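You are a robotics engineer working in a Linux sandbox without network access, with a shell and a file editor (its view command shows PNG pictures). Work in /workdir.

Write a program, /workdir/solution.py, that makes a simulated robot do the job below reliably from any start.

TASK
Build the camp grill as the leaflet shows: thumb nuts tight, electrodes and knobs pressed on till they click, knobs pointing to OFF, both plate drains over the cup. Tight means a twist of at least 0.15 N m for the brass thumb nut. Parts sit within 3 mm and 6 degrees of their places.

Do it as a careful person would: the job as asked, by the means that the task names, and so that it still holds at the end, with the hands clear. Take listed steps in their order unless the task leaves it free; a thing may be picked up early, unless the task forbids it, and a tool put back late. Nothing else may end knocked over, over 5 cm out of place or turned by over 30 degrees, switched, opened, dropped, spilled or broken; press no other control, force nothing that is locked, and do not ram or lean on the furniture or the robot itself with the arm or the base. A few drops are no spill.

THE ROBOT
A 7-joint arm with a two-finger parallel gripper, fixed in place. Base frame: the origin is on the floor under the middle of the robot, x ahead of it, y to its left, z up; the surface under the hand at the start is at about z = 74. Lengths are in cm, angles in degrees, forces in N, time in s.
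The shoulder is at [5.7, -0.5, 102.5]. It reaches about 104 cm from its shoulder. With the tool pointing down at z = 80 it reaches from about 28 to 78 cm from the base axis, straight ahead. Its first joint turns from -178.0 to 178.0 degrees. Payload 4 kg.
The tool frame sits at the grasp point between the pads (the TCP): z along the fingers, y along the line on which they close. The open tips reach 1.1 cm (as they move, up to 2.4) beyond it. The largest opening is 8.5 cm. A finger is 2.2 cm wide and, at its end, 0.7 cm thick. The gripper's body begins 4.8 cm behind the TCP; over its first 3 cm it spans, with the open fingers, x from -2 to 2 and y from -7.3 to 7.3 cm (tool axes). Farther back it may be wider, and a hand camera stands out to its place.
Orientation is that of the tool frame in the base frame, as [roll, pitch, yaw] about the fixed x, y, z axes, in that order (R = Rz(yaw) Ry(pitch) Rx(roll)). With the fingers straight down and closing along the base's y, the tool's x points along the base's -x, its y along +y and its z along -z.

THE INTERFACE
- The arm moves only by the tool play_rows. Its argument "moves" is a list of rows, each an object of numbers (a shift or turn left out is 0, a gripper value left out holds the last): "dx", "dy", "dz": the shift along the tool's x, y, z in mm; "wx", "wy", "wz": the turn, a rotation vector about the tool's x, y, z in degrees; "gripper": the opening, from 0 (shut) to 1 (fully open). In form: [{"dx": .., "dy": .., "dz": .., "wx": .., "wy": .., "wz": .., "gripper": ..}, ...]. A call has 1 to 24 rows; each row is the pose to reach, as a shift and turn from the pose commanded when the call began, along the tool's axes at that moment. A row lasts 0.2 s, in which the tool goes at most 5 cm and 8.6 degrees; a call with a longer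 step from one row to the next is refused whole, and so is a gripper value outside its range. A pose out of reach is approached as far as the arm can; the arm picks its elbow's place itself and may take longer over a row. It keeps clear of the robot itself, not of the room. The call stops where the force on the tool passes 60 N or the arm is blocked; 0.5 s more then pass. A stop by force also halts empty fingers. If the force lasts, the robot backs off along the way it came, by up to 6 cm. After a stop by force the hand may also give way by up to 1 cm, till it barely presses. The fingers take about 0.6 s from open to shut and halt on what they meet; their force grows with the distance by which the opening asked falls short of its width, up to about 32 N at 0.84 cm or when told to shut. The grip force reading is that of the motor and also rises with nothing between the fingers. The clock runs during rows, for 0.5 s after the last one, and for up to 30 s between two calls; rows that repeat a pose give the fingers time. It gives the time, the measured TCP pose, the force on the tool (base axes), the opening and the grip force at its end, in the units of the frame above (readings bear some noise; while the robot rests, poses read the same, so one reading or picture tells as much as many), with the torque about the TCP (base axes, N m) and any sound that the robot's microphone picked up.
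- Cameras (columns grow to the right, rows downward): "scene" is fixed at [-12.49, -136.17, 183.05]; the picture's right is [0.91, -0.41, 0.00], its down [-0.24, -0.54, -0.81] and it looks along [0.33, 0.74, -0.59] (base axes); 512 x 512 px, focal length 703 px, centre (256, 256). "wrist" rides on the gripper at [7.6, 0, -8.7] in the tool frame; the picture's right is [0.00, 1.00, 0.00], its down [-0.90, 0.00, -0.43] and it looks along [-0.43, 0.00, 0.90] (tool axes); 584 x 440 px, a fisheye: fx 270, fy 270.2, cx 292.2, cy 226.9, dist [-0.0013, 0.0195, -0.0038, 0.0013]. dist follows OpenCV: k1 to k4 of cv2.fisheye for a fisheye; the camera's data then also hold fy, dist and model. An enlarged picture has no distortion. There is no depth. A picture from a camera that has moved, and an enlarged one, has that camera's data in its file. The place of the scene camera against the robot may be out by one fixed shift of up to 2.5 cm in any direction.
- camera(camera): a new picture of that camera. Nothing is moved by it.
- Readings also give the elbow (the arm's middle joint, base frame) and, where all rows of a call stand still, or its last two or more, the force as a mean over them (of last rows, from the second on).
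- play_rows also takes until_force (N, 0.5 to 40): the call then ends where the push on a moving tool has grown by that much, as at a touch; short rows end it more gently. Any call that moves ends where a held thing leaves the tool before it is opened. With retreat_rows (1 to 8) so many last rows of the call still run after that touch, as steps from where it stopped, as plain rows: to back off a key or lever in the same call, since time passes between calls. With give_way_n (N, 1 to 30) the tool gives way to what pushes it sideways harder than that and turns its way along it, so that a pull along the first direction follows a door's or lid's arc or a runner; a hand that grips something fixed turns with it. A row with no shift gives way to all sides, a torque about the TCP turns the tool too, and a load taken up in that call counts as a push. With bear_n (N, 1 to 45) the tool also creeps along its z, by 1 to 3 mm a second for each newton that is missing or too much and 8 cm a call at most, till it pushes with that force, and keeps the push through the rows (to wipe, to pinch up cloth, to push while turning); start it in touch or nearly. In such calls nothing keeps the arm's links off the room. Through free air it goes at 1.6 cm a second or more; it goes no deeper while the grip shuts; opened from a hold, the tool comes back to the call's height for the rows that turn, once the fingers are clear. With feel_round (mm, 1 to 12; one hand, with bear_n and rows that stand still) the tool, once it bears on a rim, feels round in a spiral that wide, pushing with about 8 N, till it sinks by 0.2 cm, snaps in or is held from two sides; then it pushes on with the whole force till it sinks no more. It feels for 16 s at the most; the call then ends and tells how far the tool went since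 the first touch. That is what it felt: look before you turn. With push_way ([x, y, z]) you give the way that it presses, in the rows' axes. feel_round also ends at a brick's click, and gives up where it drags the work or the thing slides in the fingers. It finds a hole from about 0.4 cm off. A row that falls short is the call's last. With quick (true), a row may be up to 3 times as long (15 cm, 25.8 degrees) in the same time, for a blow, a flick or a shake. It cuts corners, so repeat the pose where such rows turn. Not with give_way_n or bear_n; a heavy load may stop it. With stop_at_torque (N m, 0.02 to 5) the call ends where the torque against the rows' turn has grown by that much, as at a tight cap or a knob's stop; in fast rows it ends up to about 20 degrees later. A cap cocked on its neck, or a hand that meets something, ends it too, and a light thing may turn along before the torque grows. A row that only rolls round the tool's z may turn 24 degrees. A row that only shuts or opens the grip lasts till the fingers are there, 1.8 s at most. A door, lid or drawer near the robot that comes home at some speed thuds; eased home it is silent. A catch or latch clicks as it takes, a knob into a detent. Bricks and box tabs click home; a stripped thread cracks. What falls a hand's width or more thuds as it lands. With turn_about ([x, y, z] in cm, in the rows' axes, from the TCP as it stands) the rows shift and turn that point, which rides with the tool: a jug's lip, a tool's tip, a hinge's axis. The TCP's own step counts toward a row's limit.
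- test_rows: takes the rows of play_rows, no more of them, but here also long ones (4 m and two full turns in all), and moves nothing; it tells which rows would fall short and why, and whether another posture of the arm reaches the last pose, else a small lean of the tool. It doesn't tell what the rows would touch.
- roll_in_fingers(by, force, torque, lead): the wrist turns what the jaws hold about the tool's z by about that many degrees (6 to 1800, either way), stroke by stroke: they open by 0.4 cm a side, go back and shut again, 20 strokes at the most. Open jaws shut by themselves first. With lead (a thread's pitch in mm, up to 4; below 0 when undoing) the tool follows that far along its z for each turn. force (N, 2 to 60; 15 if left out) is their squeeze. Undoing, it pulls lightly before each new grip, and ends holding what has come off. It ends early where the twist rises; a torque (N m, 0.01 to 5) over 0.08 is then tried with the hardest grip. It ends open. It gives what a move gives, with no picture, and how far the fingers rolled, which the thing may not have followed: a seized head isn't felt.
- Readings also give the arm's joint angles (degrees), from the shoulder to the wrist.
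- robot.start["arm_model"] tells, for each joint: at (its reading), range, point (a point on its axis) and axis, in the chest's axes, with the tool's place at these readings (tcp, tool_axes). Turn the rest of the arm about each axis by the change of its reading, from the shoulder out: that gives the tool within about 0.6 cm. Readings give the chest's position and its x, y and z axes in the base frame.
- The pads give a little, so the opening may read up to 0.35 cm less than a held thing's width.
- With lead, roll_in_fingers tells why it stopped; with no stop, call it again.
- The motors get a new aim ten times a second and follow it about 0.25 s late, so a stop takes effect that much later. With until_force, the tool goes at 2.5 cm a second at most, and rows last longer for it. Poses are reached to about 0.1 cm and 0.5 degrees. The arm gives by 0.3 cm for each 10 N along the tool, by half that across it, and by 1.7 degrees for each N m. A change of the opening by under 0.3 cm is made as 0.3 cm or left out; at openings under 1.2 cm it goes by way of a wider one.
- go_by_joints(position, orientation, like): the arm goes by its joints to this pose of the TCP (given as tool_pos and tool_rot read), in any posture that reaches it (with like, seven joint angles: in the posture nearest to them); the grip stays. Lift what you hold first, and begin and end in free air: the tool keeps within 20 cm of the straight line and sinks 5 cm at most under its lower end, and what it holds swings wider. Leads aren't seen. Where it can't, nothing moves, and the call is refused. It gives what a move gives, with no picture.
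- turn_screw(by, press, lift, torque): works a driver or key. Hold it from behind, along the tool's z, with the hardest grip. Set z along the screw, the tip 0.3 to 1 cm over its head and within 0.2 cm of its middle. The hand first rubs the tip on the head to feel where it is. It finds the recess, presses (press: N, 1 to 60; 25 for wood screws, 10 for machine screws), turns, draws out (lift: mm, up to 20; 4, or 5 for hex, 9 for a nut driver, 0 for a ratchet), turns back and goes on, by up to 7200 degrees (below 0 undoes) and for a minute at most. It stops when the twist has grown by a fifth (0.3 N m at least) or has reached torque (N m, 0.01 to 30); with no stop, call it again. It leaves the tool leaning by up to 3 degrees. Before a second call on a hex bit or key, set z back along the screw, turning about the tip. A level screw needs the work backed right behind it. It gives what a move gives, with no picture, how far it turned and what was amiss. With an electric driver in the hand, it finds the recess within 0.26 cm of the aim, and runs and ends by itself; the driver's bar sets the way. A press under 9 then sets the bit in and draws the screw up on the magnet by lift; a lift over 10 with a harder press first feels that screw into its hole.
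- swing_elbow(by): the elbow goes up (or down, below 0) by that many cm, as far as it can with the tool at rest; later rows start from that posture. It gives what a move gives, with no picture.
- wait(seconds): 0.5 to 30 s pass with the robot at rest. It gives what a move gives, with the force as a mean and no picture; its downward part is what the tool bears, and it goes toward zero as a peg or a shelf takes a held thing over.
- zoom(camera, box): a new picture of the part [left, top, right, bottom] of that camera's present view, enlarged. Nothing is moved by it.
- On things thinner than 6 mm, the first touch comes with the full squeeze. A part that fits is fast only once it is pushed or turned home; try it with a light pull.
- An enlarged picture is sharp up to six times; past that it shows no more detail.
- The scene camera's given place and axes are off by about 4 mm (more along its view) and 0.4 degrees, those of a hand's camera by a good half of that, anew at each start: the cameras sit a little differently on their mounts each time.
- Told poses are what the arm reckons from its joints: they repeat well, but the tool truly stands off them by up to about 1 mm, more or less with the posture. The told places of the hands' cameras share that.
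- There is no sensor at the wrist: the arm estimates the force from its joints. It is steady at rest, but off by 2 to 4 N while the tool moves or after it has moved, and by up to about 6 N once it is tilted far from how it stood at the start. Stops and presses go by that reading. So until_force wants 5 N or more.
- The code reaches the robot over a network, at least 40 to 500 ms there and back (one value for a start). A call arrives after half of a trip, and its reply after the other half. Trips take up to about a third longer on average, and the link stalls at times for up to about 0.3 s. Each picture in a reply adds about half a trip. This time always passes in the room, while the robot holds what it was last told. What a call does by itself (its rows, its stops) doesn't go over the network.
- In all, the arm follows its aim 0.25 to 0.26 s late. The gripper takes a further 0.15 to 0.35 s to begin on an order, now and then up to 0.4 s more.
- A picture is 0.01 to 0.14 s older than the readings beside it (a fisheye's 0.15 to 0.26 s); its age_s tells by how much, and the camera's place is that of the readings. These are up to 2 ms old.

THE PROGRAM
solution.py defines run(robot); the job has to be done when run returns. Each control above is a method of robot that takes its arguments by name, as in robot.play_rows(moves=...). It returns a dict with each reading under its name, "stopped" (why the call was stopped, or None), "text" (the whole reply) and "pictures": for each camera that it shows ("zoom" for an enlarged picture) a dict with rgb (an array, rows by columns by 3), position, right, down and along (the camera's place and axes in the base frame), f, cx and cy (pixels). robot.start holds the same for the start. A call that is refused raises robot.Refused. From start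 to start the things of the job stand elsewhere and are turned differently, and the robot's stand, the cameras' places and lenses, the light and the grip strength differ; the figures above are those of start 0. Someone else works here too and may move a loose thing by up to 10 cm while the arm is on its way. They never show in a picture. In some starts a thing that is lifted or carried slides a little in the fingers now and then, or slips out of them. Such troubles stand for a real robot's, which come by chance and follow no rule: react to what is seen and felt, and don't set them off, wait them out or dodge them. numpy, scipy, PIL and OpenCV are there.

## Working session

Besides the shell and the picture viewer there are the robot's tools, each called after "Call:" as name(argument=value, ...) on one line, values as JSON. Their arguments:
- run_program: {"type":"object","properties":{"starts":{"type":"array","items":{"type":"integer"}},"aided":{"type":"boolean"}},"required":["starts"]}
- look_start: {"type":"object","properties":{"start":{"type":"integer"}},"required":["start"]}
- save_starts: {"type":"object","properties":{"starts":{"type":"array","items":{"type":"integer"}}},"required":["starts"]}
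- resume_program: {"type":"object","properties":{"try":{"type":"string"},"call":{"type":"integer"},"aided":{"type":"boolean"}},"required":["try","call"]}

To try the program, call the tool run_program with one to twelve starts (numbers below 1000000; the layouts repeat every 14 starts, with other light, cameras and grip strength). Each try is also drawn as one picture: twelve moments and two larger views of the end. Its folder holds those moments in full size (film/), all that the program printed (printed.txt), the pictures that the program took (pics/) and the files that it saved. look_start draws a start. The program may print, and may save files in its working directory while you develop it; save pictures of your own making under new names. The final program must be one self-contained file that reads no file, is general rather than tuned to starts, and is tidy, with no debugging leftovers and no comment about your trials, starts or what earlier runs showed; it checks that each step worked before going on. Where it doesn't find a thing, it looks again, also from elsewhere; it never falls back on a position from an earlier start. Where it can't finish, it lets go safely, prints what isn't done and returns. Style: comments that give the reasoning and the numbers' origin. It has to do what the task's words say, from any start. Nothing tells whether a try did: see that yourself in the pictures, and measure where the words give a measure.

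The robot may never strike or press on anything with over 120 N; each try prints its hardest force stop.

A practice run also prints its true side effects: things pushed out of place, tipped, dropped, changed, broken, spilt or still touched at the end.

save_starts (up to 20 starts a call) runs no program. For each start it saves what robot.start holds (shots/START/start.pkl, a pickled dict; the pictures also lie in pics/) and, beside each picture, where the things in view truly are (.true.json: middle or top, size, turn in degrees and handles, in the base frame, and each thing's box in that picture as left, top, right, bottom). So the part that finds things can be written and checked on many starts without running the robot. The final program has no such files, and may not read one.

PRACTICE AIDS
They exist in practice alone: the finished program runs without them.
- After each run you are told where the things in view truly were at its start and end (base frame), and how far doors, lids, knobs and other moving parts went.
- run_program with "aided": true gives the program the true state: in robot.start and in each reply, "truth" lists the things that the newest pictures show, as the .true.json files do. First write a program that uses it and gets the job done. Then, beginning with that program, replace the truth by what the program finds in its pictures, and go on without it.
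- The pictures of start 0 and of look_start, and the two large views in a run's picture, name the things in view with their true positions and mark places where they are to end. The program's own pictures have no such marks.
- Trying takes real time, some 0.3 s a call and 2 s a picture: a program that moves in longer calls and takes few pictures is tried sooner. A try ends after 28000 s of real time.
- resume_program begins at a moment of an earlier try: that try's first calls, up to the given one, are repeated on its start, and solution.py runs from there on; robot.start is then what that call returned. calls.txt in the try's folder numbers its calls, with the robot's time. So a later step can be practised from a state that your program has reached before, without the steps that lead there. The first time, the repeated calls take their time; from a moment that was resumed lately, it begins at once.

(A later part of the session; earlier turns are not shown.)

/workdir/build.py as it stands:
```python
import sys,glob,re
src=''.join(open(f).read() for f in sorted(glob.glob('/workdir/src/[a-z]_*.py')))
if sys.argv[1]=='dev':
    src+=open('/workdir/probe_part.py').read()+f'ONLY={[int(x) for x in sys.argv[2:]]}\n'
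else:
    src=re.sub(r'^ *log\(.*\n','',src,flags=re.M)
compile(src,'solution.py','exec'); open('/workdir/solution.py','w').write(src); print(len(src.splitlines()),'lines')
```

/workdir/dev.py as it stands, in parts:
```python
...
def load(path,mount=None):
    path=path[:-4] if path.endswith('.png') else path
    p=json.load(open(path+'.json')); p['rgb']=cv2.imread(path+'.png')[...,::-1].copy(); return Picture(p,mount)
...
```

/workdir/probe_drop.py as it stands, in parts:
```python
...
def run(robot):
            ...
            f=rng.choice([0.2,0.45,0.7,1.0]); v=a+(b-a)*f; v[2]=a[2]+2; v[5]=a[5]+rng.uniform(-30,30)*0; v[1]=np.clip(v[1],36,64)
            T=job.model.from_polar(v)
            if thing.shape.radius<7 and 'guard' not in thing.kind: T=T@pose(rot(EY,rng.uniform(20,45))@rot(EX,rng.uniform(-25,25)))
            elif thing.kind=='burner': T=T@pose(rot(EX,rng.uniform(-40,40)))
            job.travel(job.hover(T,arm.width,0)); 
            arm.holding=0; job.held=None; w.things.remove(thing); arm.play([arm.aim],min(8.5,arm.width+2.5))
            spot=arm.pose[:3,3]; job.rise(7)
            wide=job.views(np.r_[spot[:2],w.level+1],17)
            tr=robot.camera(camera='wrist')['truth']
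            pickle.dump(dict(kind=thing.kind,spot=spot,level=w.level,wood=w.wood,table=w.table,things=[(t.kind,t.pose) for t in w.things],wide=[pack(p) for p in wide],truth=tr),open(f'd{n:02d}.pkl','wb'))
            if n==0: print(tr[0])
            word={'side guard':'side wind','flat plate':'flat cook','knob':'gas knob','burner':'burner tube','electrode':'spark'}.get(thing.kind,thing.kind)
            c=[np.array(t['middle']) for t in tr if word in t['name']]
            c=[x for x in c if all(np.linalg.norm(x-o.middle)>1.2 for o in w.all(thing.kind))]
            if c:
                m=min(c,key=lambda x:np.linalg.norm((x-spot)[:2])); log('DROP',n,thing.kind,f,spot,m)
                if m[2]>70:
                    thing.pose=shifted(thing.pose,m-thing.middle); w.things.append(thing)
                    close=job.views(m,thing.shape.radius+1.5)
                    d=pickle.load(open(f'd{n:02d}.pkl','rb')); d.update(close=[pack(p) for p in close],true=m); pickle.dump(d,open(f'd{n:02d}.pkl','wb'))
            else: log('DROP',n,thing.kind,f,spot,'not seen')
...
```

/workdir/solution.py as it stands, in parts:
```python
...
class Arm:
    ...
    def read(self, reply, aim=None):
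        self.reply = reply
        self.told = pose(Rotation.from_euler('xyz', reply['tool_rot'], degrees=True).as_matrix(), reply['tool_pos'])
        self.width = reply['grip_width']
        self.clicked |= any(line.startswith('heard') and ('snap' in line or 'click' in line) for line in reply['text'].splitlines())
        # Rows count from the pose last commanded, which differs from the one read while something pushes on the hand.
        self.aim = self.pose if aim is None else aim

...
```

```bash
cd /workdir; sed -n 1,300p src/g_job.py
```

```text
# ---------------------------------------------------------------- getting about, and looking

def calibrate(shape, T, pictures):
    """Finds the wrist camera's error on its mount, along with the pose of a shape seen with the hand turned several ways."""
    freedom = np.diag([0.3, 0.3, 0.3, 0, 0, 1])[[0, 1, 2, 5]]
    spread = np.r_[np.ones(4), [0.15] * 3, [0.2] * 3]  # the mount is off by some 2.5 mm and 0.25 degrees in all
    mount, so_far = np.eye(4), np.zeros(10)
    for width in (6, 4, 2.5, 1.6, 1.3, 1.3):
        pivot = apply(T, shape.middle)
        found = [Edges(shape, T, picture, 0.5, 1500) for picture in pictures]
        jacobians = [np.c_[e.motion(pivot) @ freedom.T, -e.motion(e.picture.eye) @ in_axes(e.picture.pose, np.eye(6)).T] for e in found]
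        step = settle(found, jacobians, spread, 0 * spread, so_far, (width, width, 0.8 * width, 0.8 * width))
        so_far += step
        T, mount = moved(T, step[:4] @ freedom, pivot), mount @ moved(np.eye(4), step[4:], np.zeros(3))
        for picture in pictures:
            picture.mount = mount
    return T, mount


def around(points, margin):
    """The corners of an upright box round these points."""
    points = np.reshape(points, (-1, 3))
    return np.array(list(itertools.product(*zip(points.min(0) - margin, points.max(0) + margin))))


TABLE = 74.0  # the table's height as told, used until it is measured
WHOLE_TABLE = (-40, -100), (120, 110)
# What a part may be mistaken for from afar: itself with its ends swapped, or a burner on the table for one in its cradle.
DOUBLES = {'electrode': [turned(np.eye(4), rot(EY, 180), 0.9 * EZ)], 'knob': [flat_pose(0, 0, 0, 180)],
           'burner': [pose(rot(EX, 4 * s), 0.58 * s * EZ) for s in (-1, 1)]}


class Scout:
    """Moves the hand about the table, with or without a load, and keeps the picture of the world up to date."""

    def __init__(self, robot):
        self.arm = Arm(robot)
        self.model = self.arm.model
        self.world = None
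        self.held = self.in_hand = None  # the part in the fingers, and its pose in the tool's frame

    def load(self):
        return np.zeros((0, 3)) if self.held is None else apply(self.in_hand, thing_cloud(self.held.kind))

    def hover(self, T, opening, least=HOVER):
        """The pose over T at which the hand and its load are 1.5 cm clear of all that is below."""
        points = np.r_[WRIST_CLOUD, finger_cloud(round(opening, 1)), self.load()]
        return shifted(T, EZ * max(least, min(14, 1.6 - self.world.relief(self.held).above(apply(T, points), 1.6))))

    def in_reach(self, T):
        """T itself, or else the nearest pose at its height that the arm can take."""
        outward = towards(heading(T[:3, 3] - self.model.column))
        poses = [shifted(T, by * outward) for by in sorted(range(-12, 7), key=abs)]
        return next((other for other in poses if self.model.ease(other) > 0), T)

    def travel(self, T, opening=None):
        path = route(self.model, self.world.relief(self.held), self.arm.pose, self.in_reach(T), max(self.arm.width, opening or 0), self.load())
        self.arm.follow(path, 1.0 if self.held is None else 0.5, opening)
        self.arm.raise_elbow()

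    def rise(self, least):
        """Straight up till the hand is clear, as far as the arm reaches."""
        poses = [between(self.arm.pose, self.hover(self.arm.pose, self.arm.width, least), t) for t in np.linspace(1, 0, 15)]
        self.arm.go(next((T for T in poses if self.model.ease(T) > -5), poses[-1]), 0.4, strict=False)

    def swing(self, polar):
        """A move by the joints, high over all that stands on the table; a wide one is split, as it has to stay near a straight line."""
        here = self.model.polar(self.arm.pose)
        for v in np.linspace(here, polar, int(abs(polar[0] - here[0]) / 70) + 2)[1:]:
            for further in (0, 7, 14):  # with the elbow further ahead there is more room round the robot's own stand
                try:
                    self.arm.reset(self.model.from_polar(v + (0, further, 0, 0, 0, 0)))
                    break
                except self.arm.robot.Refused as refusal:
                    log('refused', v, further, refusal)
                    continue

    def stand_by(self):
        """To a high pose with the elbow well ahead; with the elbow over the shoulder, rows of poses can wind the first joint to its stop."""
        self.swing([self.model.polar(self.arm.pose)[0], 48, TABLE + 30, 0, 0, 0])

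    def locate(self, thing, T, pictures, freedom, pivot=None):
        """Fits a thing to fresh pictures, minding that the hand and the things near it hide some of it."""
        if self.held:
            self.held.pose = self.arm.pose @ self.in_hand
        others = [(other.shape, other.pose, 0.03) for other in self.world.things
                  if other is not thing and np.linalg.norm((other.middle - T[:3, 3])[:2]) < 15 + other.shape.radius]
        for picture in pictures:
            picture.blockers[1:] = others
        return fit(thing.shape, T, pictures, freedom, pivot)

    def locate_widening(self, thing, T, pictures, freedoms, pivot=None):
        """Tries the wider of two freedoms only where the narrow one fits poorly; in a good fit half or more of the edges show."""
        narrow = self.locate(thing, T, pictures, freedoms[0], pivot)
        wide = self.locate(thing, T, pictures, freedoms[1], pivot) if narrow[1] < 0.45 else narrow
        return wide if wide[1] > narrow[1] + 0.06 else narrow

    def pictures_of(self, thing):
        """A close picture from where the hand is. A guard is edge on from there, so a second one is taken from its side."""
        pictures = [self.arm.look(around(thing.corners, 0.8))]
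        if 'guard' in thing.kind:
            side = thing.pose[:3, 1] * np.sign(thing.pose[:2, 1] @ (self.model.column - thing.middle)[:2])
            self.travel(self.hover(shifted(self.arm.pose, 7 * side * [1, 1, 0]), self.arm.width, 0))
            pictures.append(self.arm.look(around(thing.corners, 0.8)))
        return pictures

    def sweep(self, middle):
        """Eight pictures in a fan round this bearing, by turns of the near and of the far half of the table."""
        pictures = []
        for i, bearing in enumerate(np.linspace(-63, 63, 8) * (1 if self.model.polar(self.arm.pose)[0] < middle else -1)):
            self.swing([middle + bearing, *((38, TABLE + 33, 0, 0), (52, TABLE + 33, 0, -25))[i % 2], 0])
            pictures.append(self.arm.look())
        return pictures

    def survey(self):
        """Finds the box, calibrates the camera on it, and lists the kit."""
        arm, start = self.arm, self.arm.robot.start
        pictures = [Picture(data) for data in start['pictures'].values()]
        first = Overview(pictures, *WHOLE_TABLE, TABLE, wood_colour(pictures[:1])).candidates('box', 1)
        here = self.model.polar(arm.pose)
        middle = heading(first[0][1][:3, 3] - self.model.column) if first else here[0]
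        self.swing([here[0], 42, TABLE + 36, 0, 0, 70 * np.sign(start['joint angles'][6])])
        pictures = []
        for bearing in (middle, middle + 27, middle - 27):
            pictures += self.sweep(bearing)
            wood = wood_colour(pictures)
            score, box = (recognise(Overview(pictures, *WHOLE_TABLE, TABLE, wood), 'box', 1) or [(0, None)])[0]
            if score > LIKELY['box']:
                break
        else:
            raise Trouble('the fire box is not to be seen')
        box.pose = fit(box.shape, box.pose, best_views(pictures, box, 4), np.diag([0.4, 0.4, 0.8, 0, 0, 1])[[0, 1, 2, 5]])[0]
        self.calibrate(box)
        for picture in pictures:
            picture.mount = arm.mount
        overview = Overview(pictures, *WHOLE_TABLE, box.pose[2, 3], wood)
        self.world = World(box, wood, overview)
        self.world.take_stock(overview)
        self.stand_by()

    def calibrate(self, box):
        arm, middle, pictures = self.arm, apply(box.pose, (0, 0, 5)), []
        bearing = heading(middle - self.model.column)
        for turn, lean in ((-120, 0), (0, -25), (120, 0), (0, 0)):
            R = rot(EZ, bearing) @ rot(EY, lean) @ hand_down(turn)
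            eye = middle - (36 if lean else 33) * R @ rot(EY, -12) @ EZ  # 12 degrees off the tool's axis is the middle of the free view
            self.swing(self.model.polar(pose(R, eye - R @ arm.camera[:3, 3])))
            pictures.append(arm.look(box.corners))
        box.pose = fit(box.shape, box.pose, pictures, on_table(0.3, 1))[0]
        box.pose, arm.mount = calibrate(box.shape, box.pose, pictures)
        # The pads stand about 1 mm off the told pose, and it is they that have to meet the parts.
        arm.grip(3.0)
        pads = pads_shape(arm.width)
        picture = arm.look(apply(arm.pose, pads.corners))
        picture.blockers = []
        T, shown = fit(pads, arm.pose, [picture], np.diag([0.2, 0.2, 0.2, 0, 0, 0])[:3], keep=lambda p: (p[:, 0] > 0.6) | (abs(p[:, 1]) < 1.75))
        if shown > 0.3:
            arm.offset, arm.aim = inv(arm.told) @ T, T
        log('mount', arm.mount[:3, 3], rotvec(arm.mount), 'pads', arm.offset[:3, 3], shown, 'box', box.pose[:3, 3], heading(box.pose[:3, 0]))

    def views(self, point, span):
        """Three pictures of all within `span` of a point: from over it and from either side, and the closer the smaller the span."""
        bearing, reach = self.model.polar(pose(hand_down(0), point))[:2]
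        radius, pictures = np.clip(reach - 7, 28, 62), []
        for side in (-1, 0, 1):
            T = self.model.from_polar([bearing + side * np.degrees((4 + 0.4 * span) / (radius + 7)), radius, point[2] + 5 + 0.9 * span, 0,
                                       -np.clip(1.2 * (reach - radius), 0, 40), 0])
            self.travel(self.hover(T, FULL_OPENING, 0), FULL_OPENING)
            pictures.append(self.arm.look(np.concatenate([circle(*point[:2], point[2] + z, span) for z in (-1, 2)])))
        return pictures

    def look_round(self, point):
        """Takes stock afresh within about 15 cm of a point, where things may have been moved or dropped."""
        world = self.world
        pictures = self.views(np.r_[point[:2], world.level + 1], 17)
        guards = world.loose(GUARDS)
        unsure = [thing for thing in world.loose(set(KIT) - {'leaflet', *GUARDS})
                  if np.linalg.norm((thing.middle - point)[:2]) < 13 and thing.middle[2] < world.level + 2.2]
        unsure += guards if any(map(world.doubt, guards)) else []
        world.things = [thing for thing in world.things if thing not in unsure]
        world.take_stock(Overview(pictures, point - 22, point + 22, world.level, world.wood))
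        # What is not seen again still has to be kept clear of, till two close looks have shown that it is gone.
        for thing in unsure:
            if world.lacks(thing.kind) and world.doubt(thing) < 2 and \
                    all(np.linalg.norm(thing.middle - other.middle) > 2 for other in world.all(thing.kind)):
                world.things.append(thing)

    def muster(self, kind):
        """Searches the whole table, from two more sets of places, while a part of this kind is missing."""
        world = self.world
        for aside in (9, -9):
            if world.lacks(kind):
                self.travel(self.model.from_polar([self.model.polar(self.arm.pose)[0], 46, TABLE + 33, 0, 0, 0]), FULL_OPENING)
                pictures = self.sweep(heading(world.box.middle - self.model.column) + aside)
                self.stand_by()
                world.take_stock(Overview(pictures, *WHOLE_TABLE, world.level, world.wood))
        if world.lacks(kind):
            raise Trouble(f'a {kind} is not to be found')

    def inspect(self, thing):
        """Looks closely at a thing where it is thought to rest, and corrects its pose."""
        world, pictures = self.world, self.pictures_of(thing)
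        freedom, starts = thing.freedom(0.35, 10 if thing.shape.radius < 3 else 2), [thing.pose]
        if thing.middle[2] < world.level + 1.8:
            doubles = [thing.pose @ T for T in DOUBLES.get(thing.kind, ())]
            starts += [T for T in doubles if 0.5 < apply(T, thing.shape.middle)[2] - world.level < 1.8]
        elif thing.kind in PEGS:
            freedom = np.r_[freedom, [(0, 0, 0.2, 0, 0, 0)]]
        T, shown = max((self.locate(thing, T, pictures, freedom) for T in starts), key=lambda x: x[1])
        log('inspect', thing.kind, (T - thing.pose)[:3, 3], rotvec(T @ inv(thing.pose)), shown)
        # A thing that has been found again in the same place is there, however faint its edges.
        if shown < (0.22 if world.doubt(thing) else 0.35):
            world.misses.append(thing.middle)
            raise Trouble(f'the {thing.kind} is not where it was')
        thing.pose = T
        # Wood on wood hardly shows from afar; but a burner that lies high tells where its cradle is, but for which of two notches.
        if thing.kind == 'burner' and 1.2 < thing.middle[2] - world.level < 1.8 and not world.all('cradle'):
            cradle = Thing('cradle', flat_pose(*T[:2, 3], world.level, heading(T[:3, 0])))
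            fits = [self.locate(cradle, cradle.pose @ flat_pose(x, -1.66, 0), pictures, on_table(0.15, 0.5)) for x in (-2.5, 2.5)]
            log('cradle', [(T[:2, 3], shown) for T, shown in fits])
            cradle.pose = max(fits, key=lambda x: x[1])[0]
            world.things.append(cradle)

    def sight(self, base, place, picture):
        """Measures the box or the block round a place on it, with the arm as it stands now; returns the place."""
        local = inv(base.pose) @ place
        spreads = (0.15, 0.15, 0.05, 0, 0, 0.15 if base.kind == 'box' else 1.5), (0.7, 0.7, 0.05, 0, 0, 2.5)
        T, shown = self.locate_widening(base, base.pose, [picture], [np.diag(x)[[0, 1, 2, 5]] for x in spreads], place[:3, 3])
        log('sight', (T @ local - place)[:3, 3], rotvec(inv(base.pose) @ T)[2], shown)
        if shown < 0.22:
            self.world.misses.append(base.middle)
            raise Trouble(f'the {base.kind} is not where it was')
        return T @ local


# ---------------------------------------------------------------- the job

# For each part: how far over its place it first meets the box, and the most by which it may stand proud once it is in.
# Nuts rest on their thread, and electrodes and knobs on their catch; each limit lies half way to the lowest wrong landing.
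SEATING = {'burner': (1.6, 0.35), 'nut': (1.2, 0.95), 'electrode': (1.3, 0.6), 'tent': (0.6, 0.3), 'knob': (1.4, 0.85), 'cup': (2.1, 0.6),
           'flat plate': (0.8, 0.4), 'ribbed plate': (0.8, 0.4), 'back guard': (2.0, 0.4), 'side guard': (2.0, 0.4)}
# The fits have about 1 mm of play a side, so aims 1.2 mm apart cannot all miss.
NUDGES = [(0, 0)] * 2 + [tuple(r * towards(a)[:2]) for r, turns in ((0.12, (90, 270, 0, 180)), (0.22, range(45, 405, 45))) for a in turns]
PEGS = ('nut', 'electrode', 'knob')
PITCH = 0.08  # of the studs' M5 thread
TRIES = 7
# How far a part may be turned in the fingers about the tool's axes (degrees): the pads fix two of the turns of most.
TWIST = {'burner': (1, 3, 0.7), 'nut': (1, 3, 6), 'flat plate': (4, 2, 0.5), 'ribbed plate': (4, 2, 0.5),
         'back guard': (0.4, 0.7, 0.4), 'side guard': (0.4, 0.7, 0.4)}


class Job(Scout):
    def __init__(self, robot):
        super().__init__(robot)
        self.move = None  # the move under way
        self.target = None  # the part that it is for
        self.way_back = None  # the move that returns the rack to where it stood
        self.sag = 0.0

    # ---- taking

    def close_on(self, thing, grasp, aside=np.zeros(3)):
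        """Comes down round a thing and grips it."""
        arm, T = self.arm, thing.pose @ grasp.pose
        self.travel(self.hover(shifted(T, aside), FULL_OPENING), grasp.gap)
        # A plate is too heavy for anything less than the whole height of its wall, so the pads go down till they touch.
        deeper = 0.4 if 'plate' in thing.kind else 0
        short = arm.touch(shifted(T, aside - deeper * EZ)) - deeper
        if aside.any() and short < 0.3:
            short = arm.touch(T)
        log('down', short, (arm.pose - T)[:3, 3])
        if short > 0.3:
            raise Trouble(f'the fingers met something on their way to the {thing.kind}')
        missed_by = (inv(arm.pose) @ T)[:3, 3] * (1, 0, 1)
        arm.grip(0)
        log('width', arm.width, arm.reply['gripper_force'])
        if abs(arm.width - grasp.width) > 0.2 + 0.1 * min(grasp.width, 2):
            raise Trouble(f'the fingers missed the {thing.kind}')
        arm.holding, self.held, self.in_hand, self.sag = arm.width, thing, shifted(inv(grasp.pose), missed_by), 0.0

    def take(self, thing, goal):
        """Picks a thing up for the first move toward its goal."""
        seen_from = None
        for _ in range(3):
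            moves = plan(self.world, self.model, thing, goal)[1]
            if not moves:
                raise Trouble(f'the hand cannot get at the {thing.kind}')
            self.move, thing.pose = moves[0], moves[0].start
            T = thing.pose @ self.move.grasp.pose
            if seen_from is not None and near(T, seen_from, 2, 20):
                break
            log('take', thing.kind, [GRASPS[thing.kind].index(m.grasp) for m in moves], self.model.polar(T), '->', self.model.polar(self.move.end @ self.move.grasp.pose))
            self.travel(self.hover(T, FULL_OPENING), FULL_OPENING)
            seen_from = T
            self.inspect(thing)
        self.close_on(thing, self.move.grasp)

    def lift(self):
```

```bash
cd /workdir; sed -n 301,560p src/g_job.py
```

```text
        """Lifts the held part clear; returns False if it does not give to a light pull."""
        heavy = 'plate' in self.held.kind  # a plate weighs 5 N
        start = self.arm.aim
        if self.arm.touch(shifted(start, 1.5 * EZ), 14 if heavy else 8, 0.4) > 0.6:
            self.arm.touch(start)
            return False
        self.rise(1.5)
        if heavy:
            self.weigh_up(self.arm.look(self.held_points()))
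            self.rise(0)
        return True

    # ---- bringing

    def held_points(self):
        return apply(self.arm.pose @ self.in_hand, self.held.shape.corners)

    def weigh_up(self, picture, deeper=0.015):
        """Measures how the held part sits in the fingers: it may have slid along the pads, or turned between them."""
        thing, arm = self.held, self.arm
        pinch = np.array([0, 0, tip(arm.holding) - 0.8])
        if 'plate' in thing.kind:
            # A plate sags till its wall, 1.55 cm of which is in the grip, has wedged the pads apart.
            sag = np.degrees(max(0, arm.width - arm.holding) / 1.45)
            side = np.sign(apply(self.in_hand, thing.shape.middle)[1])
            self.in_hand, self.sag = turned(self.in_hand, rot(EX, side * (sag - self.sag)), pinch), sag
        # One picture tells depth only by size, to about 1 mm; the height at which the part was taken is better known.
        twist, lean = np.array(TWIST.get(thing.kind, (1, 3, 0.7))), np.hypot(*(self.move.start @ self.move.grasp.pose)[:2, 2])
        spreads = [0.2, 0.04, deeper + 0.1 * lean, *twist], [0.6, 0.08, 0.4, *3 * twist]
        T, shown = self.locate_widening(thing, arm.pose @ self.in_hand, [picture], [in_axes(arm.pose, np.diag(x)) for x in spreads],
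                                        apply(arm.pose, pinch))
        log('in hand', apply(inv(arm.pose) @ T @ inv(self.in_hand), pinch) - pinch, rotvec(inv(arm.pose) @ T @ inv(self.in_hand)), shown, self.sag)
        if shown > 0.25:
            self.in_hand = inv(arm.pose) @ T

    def tool_for(self, place, above=0.0):
        return shifted(place @ inv(self.in_hand), above * EZ)

    def let_go(self, aside=np.zeros(3)):
        arm, thing = self.arm, self.held
        thing.pose, self.held = arm.pose @ self.in_hand, None
        arm.grip(arm.width + self.move.grasp.gap - self.move.grasp.width)
        if aside.any():
            arm.go(shifted(arm.pose, aside), 0.2)
        self.rise(4)

    def seat(self, place, base):
        """Lowers the held part into its place; where it lands on a rim, it measures again and tries a little to one side."""
        arm, kind = self.arm, self.held.kind
        entry, proud = SEATING[kind]
        for attempt, nudge in enumerate(NUDGES):
            arm.touch(self.tool_for(place, entry + 0.8), 8)
            picture = arm.look(around(np.r_[self.held_points(), apply(place, self.held.shape.corners)], 1.5))
            self.weigh_up(picture, 0.1 if attempt else 0.015)
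            aim = self.sight(base, place, picture) @ flat_pose(*nudge, 0)
            arm.go(self.tool_for(aim, entry + 0.5), 0.2)
            log('aim', nudge, (arm.pose - self.tool_for(aim))[:3, 3], rotvec(arm.pose @ inv(self.tool_for(aim))))
            arm.clicked = False
            height = arm.touch(self.tool_for(aim, -0.5), 5, 0.25) - 0.5
            log('landed', height, (arm.pose - self.tool_for(aim))[:2, 3], brief(arm))
            # A small part is held right over its hole, so it stands the push with which the hand feels round for that.
            if kind in PEGS and proud < height < entry + 0.35:
                arm.play([arm.aim] * 2, bear_n=9, feel_round=3, push_way=(-arm.aim[2, :3]).tolist())
                log('felt', (arm.pose - self.tool_for(aim))[:3, 3], brief(arm), arm.reply['text'].splitlines()[-1])
                height = (arm.pose - self.tool_for(aim))[2, 3]
                aim = shifted(aim, (arm.pose - self.tool_for(aim))[:3, 3] * (1, 1, 0))
            if height < proud and (height > -0.35 or base.kind == 'block'):
                return aim
            arm.go(shifted(arm.aim, (entry + 0.5 - height) * EZ), 0.2)
        raise Trouble(f'the {kind} does not go into its place')

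    def press_home(self):
        """Presses ever harder till the catch is heard; push fits take up to 30 N."""
        arm = self.arm
        for force in (10, 15, 21, 30):
            if not arm.clicked:
                start = arm.aim
                if not arm.push(shifted(start, -1.6 * EZ), force, 0.12):
                    arm.go(start, 0.1)
                log('press', force, brief(arm))
        return arm.clicked

    def screw_on(self):
        """Runs the nut down in half turns till it is tight."""
        arm, nut = self.arm, self.held
        nut.pose, self.held = arm.pose @ self.in_hand, None
        centred = pose(hand_down(heading(arm.pose[:3, 0])), nut.pose[:3, 3] + (tip(2.1) + 0.95) * EZ)
        rolled = total = 0.0

        def roll(by, lead=0.0, **options):
            # Faster than 11 degrees a row, the last joint lags and the elbow swings out to make up for it.
            nonlocal rolled
            turns = np.linspace(0, by, int(abs(by) / 11) + 2)[1:]
            rows = [arm.aim @ flat_pose(0, 0, lead * turn / 360, turn) for turn in turns]
            goal = centred @ flat_pose(0, 0, PITCH * total / 360, rolled + by)
            stopped = arm.play(rows + [goal] * 2 * (lead == 0), **options)['stopped']
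            rolled += by + wrap(heading((inv(goal) @ arm.pose)[:3, 0]))
            return stopped

        def resists():
            # The twist reading is too rough for 0.15 N m. But the lobes wedge the pads apart only from 0.25 N m on,
            # even in a weak grip, and that shows plainly in the opening.
            widths = [arm.width]
            while len(widths) < 4 or (len(widths) < 9 and np.ptp(widths[-4:]) > 0.04):
                roll(8, PITCH)
                widths.append(arm.width)
                log('probe', brief(arm))
                if widths[-1] > min(widths) + 0.1:
                    return True
            return False

        while total < 3600:  # the thread has six turns
            arm.grip(3.2)
            roll(-60 * round((rolled + 75) / 60))  # back by whole lobes
            arm.grip(0)
            before = rolled
            stopped = roll(180, PITCH, stop_at_torque=0.25)
            log('stroke', total + rolled - before, brief(arm), arm.reply['joint angles'][2], (arm.pose - centred)[:3, 3])
            if (stopped or total > 1700) and resists():
                log('tight', total + rolled - before)
                arm.grip(3.2)
                self.rise(4)
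                return True
            total += rolled - before
            nut.pose[2, 3] = arm.pose[2, 3] - tip(2.1) - 0.95
        raise Trouble('the nut does not get tight')

    def bring(self):
        """Carries the held part to the end of its move and sets it down there, still holding it."""
        arm, (_, _, place, base) = self.arm, self.move
        self.travel(self.hover(self.tool_for(place), arm.width, 4))
        if base is None:
            arm.touch(self.tool_for(place, 1.2))
            self.weigh_up(arm.look(around(self.held_points(), 0.8)))
            arm.go(self.tool_for(place, 1.0), 0.2)
            arm.touch(self.tool_for(place, -0.15), 5, 0.25)
        else:
            self.move = self.move._replace(end=self.seat(place, base))

    def sits(self, thing):
        """Checks by eye that a part that was let go has stayed in its place."""
        self.travel(self.hover(self.arm.pose, FULL_OPENING, 0), FULL_OPENING)
        pictures = self.pictures_of(thing)
        goal = self.sight(self.world.box, self.move.end, pictures[0])
        spread = np.diag([0.2, 0.2, 0.25, 3, 3, 2])
        thing.pose, shown = self.locate_widening(thing, goal, pictures, [spread, 3 * spread])
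        log('check', thing.kind, (inv(goal) @ thing.pose)[:3, 3], rotvec(inv(goal) @ thing.pose), shown)
        if shown < 0.22:
            self.world.misses.append(thing.middle)
            raise Trouble(f'the {thing.kind} has not stayed in its place')
        return near(goal, thing.pose, 0.33, 5)

    def fit_part(self, thing, goal):
        """Brings a part into the grill, in as many moves as that takes, and fastens it."""
        for _ in range(6):
            self.take(thing, goal)
            # A part that is on its stud, socket or stem from an earlier try may be fast there already.
            fast = not self.lift()
            if not fast:
                self.bring()
            elif thing.kind not in PEGS or np.linalg.norm((thing.pose - goal)[:3, 3]) > 1.2:
                self.let_go()
                raise Trouble(f'the {thing.kind} is stuck')
            elif thing.kind == 'knob':  # it has left OFF, and its stem with it
                self.arm.go(self.tool_for(self.move.end), 0.1)
            place, base = self.move[2:]
            if base is self.world.box and thing.kind == 'nut':
                done = self.screw_on()
            else:
                done = fast or base is self.world.box and (thing.kind not in PEGS or self.press_home())
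                self.let_go()
            thing.pose = shifted(place, (base.pose[2, 3] + BLOCK_TOP - place[2, 3]) * EZ) if base and base.kind == 'block' else place
            if done and (thing.kind in ('nut', 'electrode') or self.sits(thing)):
                thing.placed = True
                return
        raise Trouble(f'the {thing.kind} will not stay in its place')

    # ---- the guards' rack

    def slide(self, rack, move):
        """Drags the rack over the table by a cheek, with the guards that stand in it."""
        self.move, rack.pose = move, move.start
        riders = [(guard, inv(rack.pose) @ guard.pose) for guard in self.world.loose(GUARDS)]
        self.travel(self.hover(rack.pose @ move.grasp.pose, FULL_OPENING), FULL_OPENING)
        self.inspect(rack)
        self.way_back = self.way_back or Move(move.grasp, None, rack.pose, None)
        back = -0.8 * rack.pose[:3, 1]  # the fingers come down short of the guard, which leans
        self.close_on(rack, move.grasp, back)
        short = self.arm.touch(self.tool_for(move.end, 0.15), 15)
        log('slid', short, brief(self.arm))
        self.let_go(back)
        rack.pose[2, 3] = self.world.level
        for guard, T in riders:
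            guard.pose = rack.pose @ T
        if short > 1.5:
            raise Trouble('the rack met something on its way')

    def return_rack(self):
        rack, (grasp, _, home, _) = self.world.all('rack')[0], self.way_back
        self.slide(rack, Move(grasp, min((rack.pose @ T for T in HALF_TURNS), key=lambda T: angle(T[:3, 0], home[:3, 0])), home, None))

    # ---- the steps, and what to do when one goes wrong

    def free_hand(self):
        """Returns a held part to where it was taken from, or else lowers it onto what is below; then backs off."""
        arm = self.arm
        if arm.holding:
            try:
                self.move = self.move._replace(end=self.move.start, base=None)
                self.lift()
                self.bring()
            except Trouble:
                if arm.holding:
                    arm.touch(shifted(arm.pose, (self.world.level - self.held_points()[:, 2].min()) * EZ))
        if arm.holding:
            self.let_go()
        if self.held:
            self.world.things.remove(self.held)
            self.held = None
        arm.grip(max(arm.width + 0.9, 2.2))
        self.rise(HOVER)
        if abs(arm.reply['joint angles'][2]) > 50:
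            self.rise(TABLE + 30 - arm.pose[2, 3])
            self.stand_by()

    def persist(self, action, *arguments):
        """Carries out an action; after a mishap it frees the hand, looks at the spot again and starts afresh."""
        for tries_left in reversed(range(TRIES)):
            self.target = None
            try:
                return action(*arguments)
            except (Trouble, self.arm.robot.Refused) as trouble:
                log('TROUBLE', trouble, brief(self.arm))
                if not tries_left:
                    raise
                spot = self.arm.pose[:3, 3] if self.held and not self.arm.holding else None
                self.free_hand()
                if spot is not None or self.target:
                    self.look_round(self.target.middle if spot is None else spot)

    def fill_one(self, places):
        """Fits a part to one of these places, and strikes that off."""
        world, kinds = self.world, dict(places)
        for kind in kinds:
            self.muster(kind)
        pairs = pair_up(world, self.model, places)
        # A guard can only be drawn out straight up, so a rack beyond that reach is slid nearer.
        if pairs[-1][0] >= 99 and places[0][0] in GUARDS and world.all('rack'):
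            self.target = rack = world.all('rack')[0]
            self.slide(rack, nearer_place(world, self.model, rack, world.loose(GUARDS)))
            pairs = pair_up(world, self.model, places)
        # Taking the easiest part first makes room for its neighbour; but only the first plate has both side walls free.
        _, self.target, i = pairs[-1] if 'flat plate' in kinds and pairs[-1][0] < 99 else pairs[0]
        self.fit_part(self.target, world.box.pose @ places[i][1])
        del places[i]
```

```bash
cd /workdir; python3 - <<'E'
import json
d=json.load(open('shots/0/pics/000_scene.true.json'))
for t in d['things']: print(t['name'],t['centre'],t['size'],t['yaw'],t['tilt'],[k for k in t if k not in('name','centre','size','yaw','tilt','foot_top_z','box')])
E
sed -i "s/tr=robot.camera(camera='wrist')\['truth'\]/tr=robot.camera(camera='wrist')['truth']; tr=tr['things'] if isinstance(tr,dict) else tr/; s/t\['middle'\]/t['centre']/" probe_drop.py; cat dev.py | head -60
```

```text
green fire box [43.0, 5.0, 77.7] [33.1, 25.0, 7.5] -90.0 0 []
burner tube [26.4, 6.8, 74.9] [2.2, 14.2, 1.8] -11.0 0 []
heat tent [33.0, -16.9, 75.1] [4.8, 9.7, 2.2] -78.0 0 []
flat cooking plate [55.4, 33.3, 75.3] [15.1, 19.0, 2.7] -84.0 0 []
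burner tube [38.5, 33.6, 75.5] [2.2, 14.2, 1.8] -176.0 4 []
heat tent [42.9, -46.3, 75.1] [4.8, 9.7, 2.2] -10.0 0 []
ribbed cooking plate [66.3, -34.7, 75.3] [15.1, 19.0, 2.7] 45.0 0 []
side wind guard [49.2, 55.3, 78.6] [11.6, 0.3, 8.0] -17.0 3 []
side wind guard [48.2, 51.9, 78.6] [11.6, 0.3, 8.0] -17.0 3 []
back wind guard [47.2, 48.6, 78.6] [17.8, 0.3, 8.0] -17.0 3 []
drip cup [30.3, 54.8, 75.8] [5.6, 3.8, 3.6] 116.0 0 []
brass thumb nut [34.9, -24.5, 75.0] [2.4, 2.1, 2.0] 135.0 0 []
spark electrode [45.1, -15.0, 74.6] [1.3, 1.3, 3.3] -176.0 90 []
grey gas knob [28.0, -28.6, 75.4] [3.8, 3.8, 2.8] -50.0 0 []
brass thumb nut [61.9, 4.7, 75.0] [2.4, 2.1, 2.0] -63.0 0 []
spark electrode [59.9, -10.3, 74.6] [1.3, 1.3, 3.3] -27.0 90 []
import json, sys, os, glob, pickle
sys.path.insert(0,'/workdir/src')
for _f in sorted(glob.glob('/workdir/src/[a-y]_*.py')): exec(compile(open(_f).read(),_f,'exec'))
np.set_printoptions(precision=3,suppress=True,linewidth=170)
def load(path,mount=None):
    path=path[:-4] if path.endswith('.png') else path
    p=json.load(open(path+'.json')); p['rgb']=cv2.imread(path+'.png')[...,::-1].copy(); return Picture(p,mount)
def zooms(run,mount=None): return {int(f.split('/')[-1].split('_')[0]):load(f,mount) for f in sorted(glob.glob(f'/workdir/runs/{run}/pics/*zoom.png'))}
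def overlay(pic,items,k=1,gamma=1.0,keep=None):
    im=(255*(pic.rgb/255.)**gamma).astype(np.uint8)[...,::-1].copy()
    if k!=1: im=cv2.resize(im,None,fx=k,fy=k,interpolation=cv2.INTER_CUBIC)
    for shape,T in items:
        e=Edges(shape,T,pic,0,5000,keep)
        for (u,v),s in zip(e.pixels,e.support()):
            cv2.circle(im,(int(((u+.5)*k-.5)*16),int(((v+.5)*k-.5)*16)),12,(0,255,0) if s>.4 else (255,0,255),-1,cv2.LINE_AA,4)
    return im
def tile(ims,cols,out,size=None):
    if size: ims=[cv2.resize(i,None,fx=size/max(i.shape[:2]),fy=size/max(i.shape[:2]),interpolation=cv2.INTER_AREA) for i in ims]
    h=max(i.shape[0] for i in ims); w=max(i.shape[1] for i in ims)
    W=np.zeros((h*((len(ims)+cols-1)//cols),w*cols,3),np.uint8)
    for i,im in enumerate(ims): W[i//cols*h:i//cols*h+im.shape[0],i%cols*w:i%cols*w+im.shape[1]]=im
    cv2.imwrite(out,W)
def fit_params(build,params,T,pics,free,freedom,cal=None,rounds=6,reach=0.35,sig=0.2,verbose=True,pic_slack=0.0):
    """params dict; free names; freedom rows for the pose; cal: sigma vector(6) for the mount or None"""
    params=dict(params); freedom=np.asarray(freedom,float).reshape(-1,6); mount=pics[0].mount.copy()
    n=len(free); m=len(freedom); c=0 if cal is None else 6
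    spread=np.r_[np.full(n,sig),np.ones(m),cal if c else []]; so_far=np.zeros(len(spread))
    for it in range(rounds):
        S=build(params); D=[(build({**params,k:params[k]+0.01},S.counts).points-S.points)/0.01 for k in free]
        pivot=apply(T,S.middle)
        found=[Edges(S,T,p,reach,1500) for p in pics]; found=[e for e in found if len(e.index)]
        Js=[]
        for e in found:
            J=[np.array([((d[e.index]@T[:3,:3].T)*e.pull).sum(1) for d in D]).reshape(n,len(e.index)).T, e.motion(pivot)@freedom.T]
            if c:
                C=e.picture.pose; M=-e.motion(C[:3,3]); J.append(np.c_[M[:,:3]@C[:3,:3],M[:,3:]@C[:3,:3]])
            Js.append(np.concatenate(J,1))
        w=max(1.3,reach*found[0].scale*0.6*0.6**it)
        step,cov=settle(found,Js,spread,0*spread,so_far*0.3,(w,w,w*.8,w*.8,max(1.2,w*.7)))
        so_far+=step
        for k,s in zip(free,step): params[k]+=s
        T=moved(T,step[n:n+m]@freedom,pivot)
        if c:
            mount=mount@moved(np.eye(4),step[-6:],np.zeros(3))
            for p in pics: p.mount=mount
        if verbose: print(it,round(w,1),round(support(found),3),end=' | ')
    sd=np.sqrt(np.diag(cov))
    if verbose:
        print(); print(', '.join(f'{k}={params[k]:.3f}({s:.3f})' for k,s in zip(free,sd)))
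        print('pose',T[:3,3],heading(T[:3,0]),rotvec(T),'mount',mount[:3,3],rotvec(mount))
    return params,T,mount
def rec(L):
    f=glob.glob(f'/workdir/runs/0[01][09]_start{L+14}/rec.pkl')[0]
    R,start=pickle.load(open(f,'rb')); return R,start
def survey(L):
    R,start=rec(L); pics=[]
    for r in R:
        if r[0]=='survey':
            p=Picture(r[1]); p.blockers=[(hand_shape(8.5),r[2],.15)]; pics.append(p)
    return pics,start
```

```bash
cd /workdir; python3 build.py dev && cat probe_drop.py >> solution.py && python3 -c "compile(open('solution.py').read(),'s','exec')"
```

```text
1968 lines
```

Call:
run_program(starts=[14,16,19,21], aided=true)

```text
start 14: the program ran to its end; ended at 509 s after 278 calls; force stops 0; side effects: none; picture: runs/028_start14/film.png
truly, at the start (base frame, cm): green fire box middle [43.0, 5.0, 77.7], turned -90.0 degrees; burner tube middle [26.4, 6.8, 74.9], turned -11.0 degrees; heat tent middle [33.0, -16.9, 75.1], turned -78.0 degrees; flat cooking plate middle [55.4, 33.3, 75.3], turned -84.0 degrees; burner tube middle [38.5, 33.6, 75.5], turned -176.0 degrees; heat tent middle [42.9, -46.3, 75.1], turned -10.0 degrees; ribbed cooking plate middle [66.3, -34.7, 75.3], turned 45.0 degrees; side wind guard middle [49.2, 55.3, 78.6], turned -17.0 degrees; side wind guard middle [48.2, 51.9, 78.6], turned -17.0 degrees; back wind guard middle [47.2, 48.6, 78.6], turned -17.0 degrees; drip cup middle [30.3, 54.8, 75.8], turned 116.0 degrees; brass thumb nut middle [34.9, -24.5, 75.0], turned 135.0 degrees; spark electrode middle [45.1, -15.0, 74.6], turned -176.0 degrees; grey gas knob middle [28.0, -28.6, 75.4], turned -50.0 degrees; brass thumb nut middle [61.9, 4.7, 75.0], turned -63.0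 degrees; spark electrode middle [59.9, -10.3, 74.6], turned -27.0 degrees
truly, at the end (base frame, cm): green fire box middle [43.0, 5.0, 77.7], turned -90.0 degrees; burner tube middle [44.4, 0.0, 79.4], turned -35.0 degrees; heat tent middle [33.0, -16.9, 75.1], turned -78.0 degrees; flat cooking plate middle [47.6, 23.8, 79.9], turned -85.0 degrees; burner tube middle [40.8, 9.5, 79.6], turned -28.0 degrees; heat tent middle [42.9, -46.3, 75.1], turned -10.0 degrees; ribbed cooking plate middle [66.3, -34.7, 75.3], turned 45.0 degrees; side wind guard middle [60.2, -2.8, 74.1], turned 103.0 degrees; side wind guard middle [51.8, 14.6, 82.1], turned -49.0 degrees; back wind guard middle [47.2, 48.6, 78.6], turned -17.0 degrees; drip cup middle [43.7, 44.3, 75.9], turned 111.0 degrees; grey gas knob middle [44.1, -8.3, 77.5], turned -2.0 degrees; brass thumb nut middle [61.9, 4.6, 75.0], turned -62.0 degrees; spark electrode middle [56.3, -17.5, 74.7], turned 63.0 degrees; grey gas knob middle [47.4, 7.4, 77.9], turned -132.0 degrees; burner block middle [36.0, 35.1, 74.7], turned -86.0 degrees
[36] TROUBLE the arm was stopped on its way: out of reach
[53] TROUBLE the arm was stopped on its way: out of reach
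[160] TROUBLE the hand cannot get at the tent
[162] TROUBLE the hand cannot get at the tent
[188] TROUBLE the hand cannot get at the electrode
[190] TROUBLE the hand cannot get at the electrode

start 16: the program ran to its end; ended at 534 s after 319 calls; force stops 0; side effects: none; picture: runs/028_start16/film.png
truly, at the start (base frame, cm): green fire box middle [48.1, 9.2, 77.7], turned -87.0 degrees; burner tube middle [32.4, 37.8, 75.5], turned 172.0 degrees; heat tent middle [33.8, -17.6, 75.1], turned -120.0 degrees; flat cooking plate middle [53.7, 36.7, 75.3], turned -93.0 degrees; burner tube middle [37.4, 37.1, 75.5], turned 172.0 degrees; heat tent middle [36.6, -30.8, 75.1], turned -179.0 degrees; ribbed cooking plate middle [52.7, -20.1, 75.3], turned -94.0 degrees; side wind guard middle [47.5, 57.6, 78.6], turned 25.0 degrees; side wind guard middle [49.0, 54.5, 78.6], turned 25.0 degrees; back wind guard middle [50.5, 51.3, 78.6], turned 25.0 degrees; drip cup middle [34.0, 62.1, 75.8], turned 105.0 degrees; brass thumb nut middle [74.5, -16.5, 75.0], turned -91.0 degrees; spark electrode middle [77.7, -11.1, 74.6], turned 10.0 degrees; grey gas knob middle [56.5, -35.8, 75.4], turned -132.0 degrees; brass thumb nut middle [66.0, -38.3, 75.0], turned -32.0 degrees; spark electrode middle [29.4, -33.1, 74.6], turned 81.0 degrees
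truly, at the end (base frame, cm): green fire box middle [48.1, 9.2, 77.7], turned -87.0 degrees; burner tube middle [45.3, 12.8, 79.8], turned 119.0 degrees; heat tent middle [50.9, -4.7, 78.5], turned 93.0 degrees; flat cooking plate middle [50.9, 24.0, 84.4], turned -103.0 degrees; burner tube middle [48.5, 18.3, 77.0], turned 145.0 degrees; heat tent middle [52.2, -0.7, 78.2], turned -96.0 degrees; ribbed cooking plate middle [52.7, -20.1, 75.3], turned -94.0 degrees; side wind guard middle [54.5, 46.1, 74.5], turned 3.0 degrees; back wind guard middle [50.4, 51.4, 78.6], turned 25.0 degrees; drip cup middle [50.9, 6.3, 78.9], turned 22.0 degrees; brass thumb nut middle [74.5, -16.5, 75.0], turned -91.0 degrees; spark electrode middle [77.7, -11.1, 74.6], turned 10.0 degrees; brass thumb nut middle [66.2, -6.9, 75.0], turned -9.0 degrees; spark electrode middle [29.4, -33.1, 74.6], turned 81.0 degrees; grey gas knob middle [48.3, 1.0, 77.5], turned 71.0 degrees; burner block middle [35.0, 39.0, 74.7], turned -98.0 degrees
{'name': 'green fire box', 'centre': [48.1, 9.2, 77.7], 'size': [33.1, 25.0, 7.5], 'yaw': -87.0, 'tilt': 0, 'foot_top_z': [74.0, 81.5]}
[53] TROUBLE the nut is not where it was
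[229] TROUBLE the hand cannot get at the electrode

start 19: the program ran to its end; ended at 617 s after 370 calls; force stops 0; side effects: none; picture: runs/028_start19/film.png
truly, at the start (base frame, cm): green fire box middle [44.1, 39.0, 77.7], turned 41.0 degrees; burner tube middle [12.2, 41.0, 75.5], turned -141.0 degrees; heat tent middle [47.9, 9.5, 75.1], turned -65.0 degrees; flat cooking plate middle [28.1, 60.3, 75.3], turned 38.0 degrees; burner tube middle [16.0, 44.2, 75.5], turned -141.0 degrees; heat tent middle [56.7, 2.9, 75.1], turned -39.0 degrees; ribbed cooking plate middle [64.3, 19.1, 75.3], turned 130.0 degrees; side wind guard middle [12.1, 76.4, 78.6], turned 27.0 degrees; side wind guard middle [13.7, 73.3, 78.6], turned 27.0 degrees; back wind guard middle [15.3, 70.2, 78.6], turned 27.0 degrees; drip cup middle [0.0, 61.6, 75.8], turned 148.0 degrees; brass thumb nut middle [88.2, 28.9, 75.0], turned -55.0 degrees; spark electrode middle [72.3, 30.6, 74.6], turned -89.0 degrees; grey gas knob middle [76.8, -7.0, 75.4], turned -68.0 degrees; brass thumb nut middle [61.8, 32.6, 75.0], turned 89.0 degrees; spark electrode middle [63.4, -5.0, 74.6], turned 136.0 degrees
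truly, at the end (base frame, cm): green fire box middle [44.1, 39.0, 77.7], turned 41.0 degrees; burner tube middle [26.1, 48.7, 74.9], turned 35.0 degrees; heat tent middle [56.9, 27.9, 75.0], turned 141.0 degrees; flat cooking plate middle [27.2, 50.7, 79.6], turned 2.0 degrees; burner tube middle [21.4, 46.3, 74.9], turned -154.0 degrees; heat tent middle [57.1, 28.8, 77.9], turned 27.0 degrees; ribbed cooking plate middle [64.3, 19.1, 75.3], turned 130.0 degrees; side wind guard middle [24.0, 65.2, 75.3], turned -48.0 degrees; side wind guard middle [43.1, 50.0, 81.6], turned 1.0 degrees; back wind guard middle [15.3, 70.2, 78.6], turned 27.0 degrees; drip cup middle [13.7, 61.4, 75.8], turned 113.0 degrees; brass thumb nut middle [64.7, 27.1, 76.5], turned -43.0 degrees; spark electrode middle [60.1, 38.7, 80.2], turned 161.0 degrees; grey gas knob middle [86.3, -6.6, 75.4], turned -69.0 degrees; brass thumb nut middle [57.5, 35.0, 80.5], turned 91.0 degrees; spark electrode middle [66.1, 31.6, 74.7], turned -130.0 degrees
{'name': 'green fire box', 'centre': [44.1, 39.0, 77.7], 'size': [33.1, 25.0, 7.5], 'yaw': 41.0, 'tilt': 0, 'foot_top_z': [74.0, 81.5]}
[134] TROUBLE the fingers missed the knob

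start 21: the program ran to its end; ended at 616 s after 350 calls; force stops 0; side effects: none; picture: runs/028_start21/film.png
truly, at the start (base frame, cm): green fire box middle [48.2, 1.7, 77.7], turned -94.0 degrees; burner tube middle [31.3, 12.1, 74.9], turned -178.0 degrees; heat tent middle [36.9, -21.5, 75.1], turned -79.0 degrees; flat cooking plate middle [56.4, 29.4, 75.3], turned -96.0 degrees; burner tube middle [36.1, 51.4, 74.9], turned -116.0 degrees; heat tent middle [34.7, -33.2, 75.1], turned 172.0 degrees; ribbed cooking plate middle [56.1, -25.5, 75.3], turned -91.0 degrees; side wind guard middle [52.5, 48.2, 78.6], turned 0.0 degrees; side wind guard middle [52.5, 44.7, 78.6], turned 0.0 degrees; back wind guard middle [52.5, 41.2, 78.6], turned 0.0 degrees; drip cup middle [36.2, 39.2, 75.8], turned -45.0 degrees; brass thumb nut middle [61.4, -54.0, 75.0], turned -100.0 degrees; spark electrode middle [45.0, -49.1, 74.6], turned 99.0 degrees; grey gas knob middle [37.3, -44.4, 75.4], turned 82.0 degrees; brass thumb nut middle [40.8, -31.0, 75.0], turned 167.0 degrees; spark electrode middle [58.5, -49.5, 74.6], turned 140.0 degrees
truly, at the end (base frame, cm): green fire box middle [48.2, 1.7, 77.7], turned -94.0 degrees; burner tube middle [46.8, 7.1, 79.6], turned 160.0 degrees; heat tent middle [39.7, -24.1, 75.0], turned -23.0 degrees; flat cooking plate middle [58.5, 10.5, 82.1], turned -116.0 degrees; burner tube middle [43.2, 4.4, 81.5], turned -29.0 degrees; heat tent middle [53.0, -17.9, 77.4], turned -91.0 degrees; ribbed cooking plate middle [56.1, -25.5, 75.3], turned -91.0 degrees; side wind guard middle [55.8, 7.3, 79.2], turned -94.0 degrees; side wind guard middle [46.4, -4.8, 80.5], turned -47.0 degrees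; back wind guard middle [52.5, 41.2, 78.6], turned 0.0 degrees; drip cup middle [36.2, 39.2, 75.8], turned -45.0 degrees; brass thumb nut middle [63.9, -30.0, 76.6], turned -173.0 degrees; spark electrode middle [50.6, -30.7, 76.1], turned 84.0 degrees; grey gas knob middle [50.3, 9.1, 77.9], turned 66.0 degrees; brass thumb nut middle [46.5, -23.1, 75.0], turned -172.0 degrees; spark electrode middle [58.5, -49.4, 74.6], turned 49.0 degrees
{'name': 'green fire box', 'centre': [48.2, 1.7, 77.7], 'size': [33.1, 25.0, 7.5], 'yaw': -94.0, 'tilt': 0, 'foot_top_z': [74.0, 81.5]}
[216] TROUBLE the hand cannot get at the cup
[250] TROUBLE there is no clear way
```

```bash
cd /workdir; python3 build.py final; for s in 14 16 19 21; do grep DROP runs/028_start$s/log.txt; done; du -sh runs/028*; df -h . | tail -1
```

```text
1881 lines
[80] DROP 2 burner 0.70 (45.12 6.57 85.68) (40.80 9.50 79.60)
[104] DROP 3 burner 0.45 (41.76 4.30 85.82) (43.50 1.60 80.60)
[129] DROP 4 knob 1.00 (40.91 8.90 87.05) (47.40 7.40 77.90)
[154] DROP 5 knob 0.70 (42.07 -3.95 87.37) (44.10 -8.30 77.50)
[182] DROP 8 cup 0.20 (36.82 46.24 87.06) (43.70 44.30 75.90)
[211] DROP 11 side guard 0.70 (53.73 14.15 91.50) (51.80 14.50 82.10)
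[239] DROP 12 side guard 0.70 (55.54 14.69 97.26) (60.20 -2.80 74.10)
[264] DROP 13 flat plate 0.70 (47.14 25.82 91.45) (47.60 23.80 79.90)
[45] DROP 0 nut 0.45 (64.37 -6.88 82.66) (66.20 -6.90 75.00)
[73] DROP 2 burner 0.45 (49.39 22.49 85.74) (48.60 18.40 77.00)
[102] DROP 3 burner 0.70 (44.51 14.15 85.61) (45.30 12.80 79.80)
[131] DROP 4 knob 1.00 (51.28 2.54 82.98) not seen
[151] DROP 5 knob 0.70 (54.13 -7.34 87.21) (56.00 -9.80 75.80)
[175] DROP 6 tent 0.70 (49.84 -1.31 85.39) (52.00 -1.00 78.20)
[198] DROP 7 tent 0.70 (49.84 -2.27 86.05) (50.90 -4.70 78.50)
[223] DROP 8 cup 1.00 (43.25 7.38 87.59) (50.90 6.30 78.90)
[249] DROP 10 side guard 0.20 (52.15 43.53 87.74) (52.90 45.50 76.30)
[277] DROP 11 side guard 0.70 (57.96 21.64 92.74) (54.10 24.30 81.30)
[302] DROP 12 flat plate 0.45 (59.77 22.72 89.90) (50.90 24.00 84.40)
[47] DROP 0 nut 0.20 (57.23 35.53 85.22) (57.40 35.00 80.50)
[70] DROP 1 nut 0.20 (63.49 28.19 81.60) (64.70 27.10 76.50)
[97] DROP 2 burner 0.20 (17.93 44.30 82.03) (26.10 48.70 74.90)
[122] DROP 3 burner 0.20 (20.95 47.39 82.09) (21.40 46.30 74.90)
[154] DROP 5 knob 0.70 (49.97 28.50 85.32) (86.30 -6.60 75.40)
[178] DROP 6 tent 0.45 (52.54 25.15 85.47) (56.80 27.80 75.00)
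[202] DROP 7 tent 0.70 (53.50 31.22 85.01) (57.10 28.80 77.90)
[225] DROP 8 cup 0.20 (11.97 60.92 83.34) (13.70 61.40 75.80)
[249] DROP 9 electrode 0.70 (57.57 34.22 85.87) (66.10 31.60 74.70)
[276] DROP 10 electrode 0.45 (59.86 34.65 85.51) (60.10 38.70 80.20)
[301] DROP 11 side guard 0.70 (40.90 49.71 92.79) (42.50 49.90 81.70)
[326] DROP 12 side guard 0.45 (28.76 59.81 88.20) (27.60 58.30 76.10)
[351] DROP 13 flat plate 0.20 (35.40 56.80 90.89) (27.20 50.70 79.60)
[46] DROP 0 nut 0.45 (63.14 -26.27 81.64) (63.90 -30.00 76.60)
[69] DROP 1 nut 0.20 (45.16 -22.99 82.04) (46.50 -23.10 75.00)
[92] DROP 2 burner 0.70 (47.70 6.09 85.66) (47.70 6.30 79.80)
[115] DROP 3 burner 1.00 (46.47 4.67 85.52) (44.60 4.40 81.90)
[143] DROP 4 knob 1.00 (52.96 8.23 85.35) (51.00 8.80 78.90)
[170] DROP 5 knob 0.70 (53.07 -13.91 87.41) not seen
[187] DROP 6 tent 0.45 (47.77 -17.14 87.05) (53.00 -17.90 77.40)
[210] DROP 7 tent 0.45 (46.49 -13.97 86.92) (39.70 -24.10 75.00)
[237] DROP 9 electrode 0.45 (48.56 -26.57 81.35) (50.60 -30.70 76.10)
[282] DROP 11 side guard 1.00 (47.93 -0.23 92.88) (46.40 -4.80 80.50)
[307] DROP 12 side guard 1.00 (51.51 7.88 90.78) (55.70 7.20 79.10)
[332] DROP 13 flat plate 0.70 (66.82 6.53 88.37) (58.50 10.50 82.10)
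66M	runs/028_start14
76M	runs/028_start16
83M	runs/028_start19
95M	runs/028_start21
/dev/vda        252G  2.9G   79G   4% /
```

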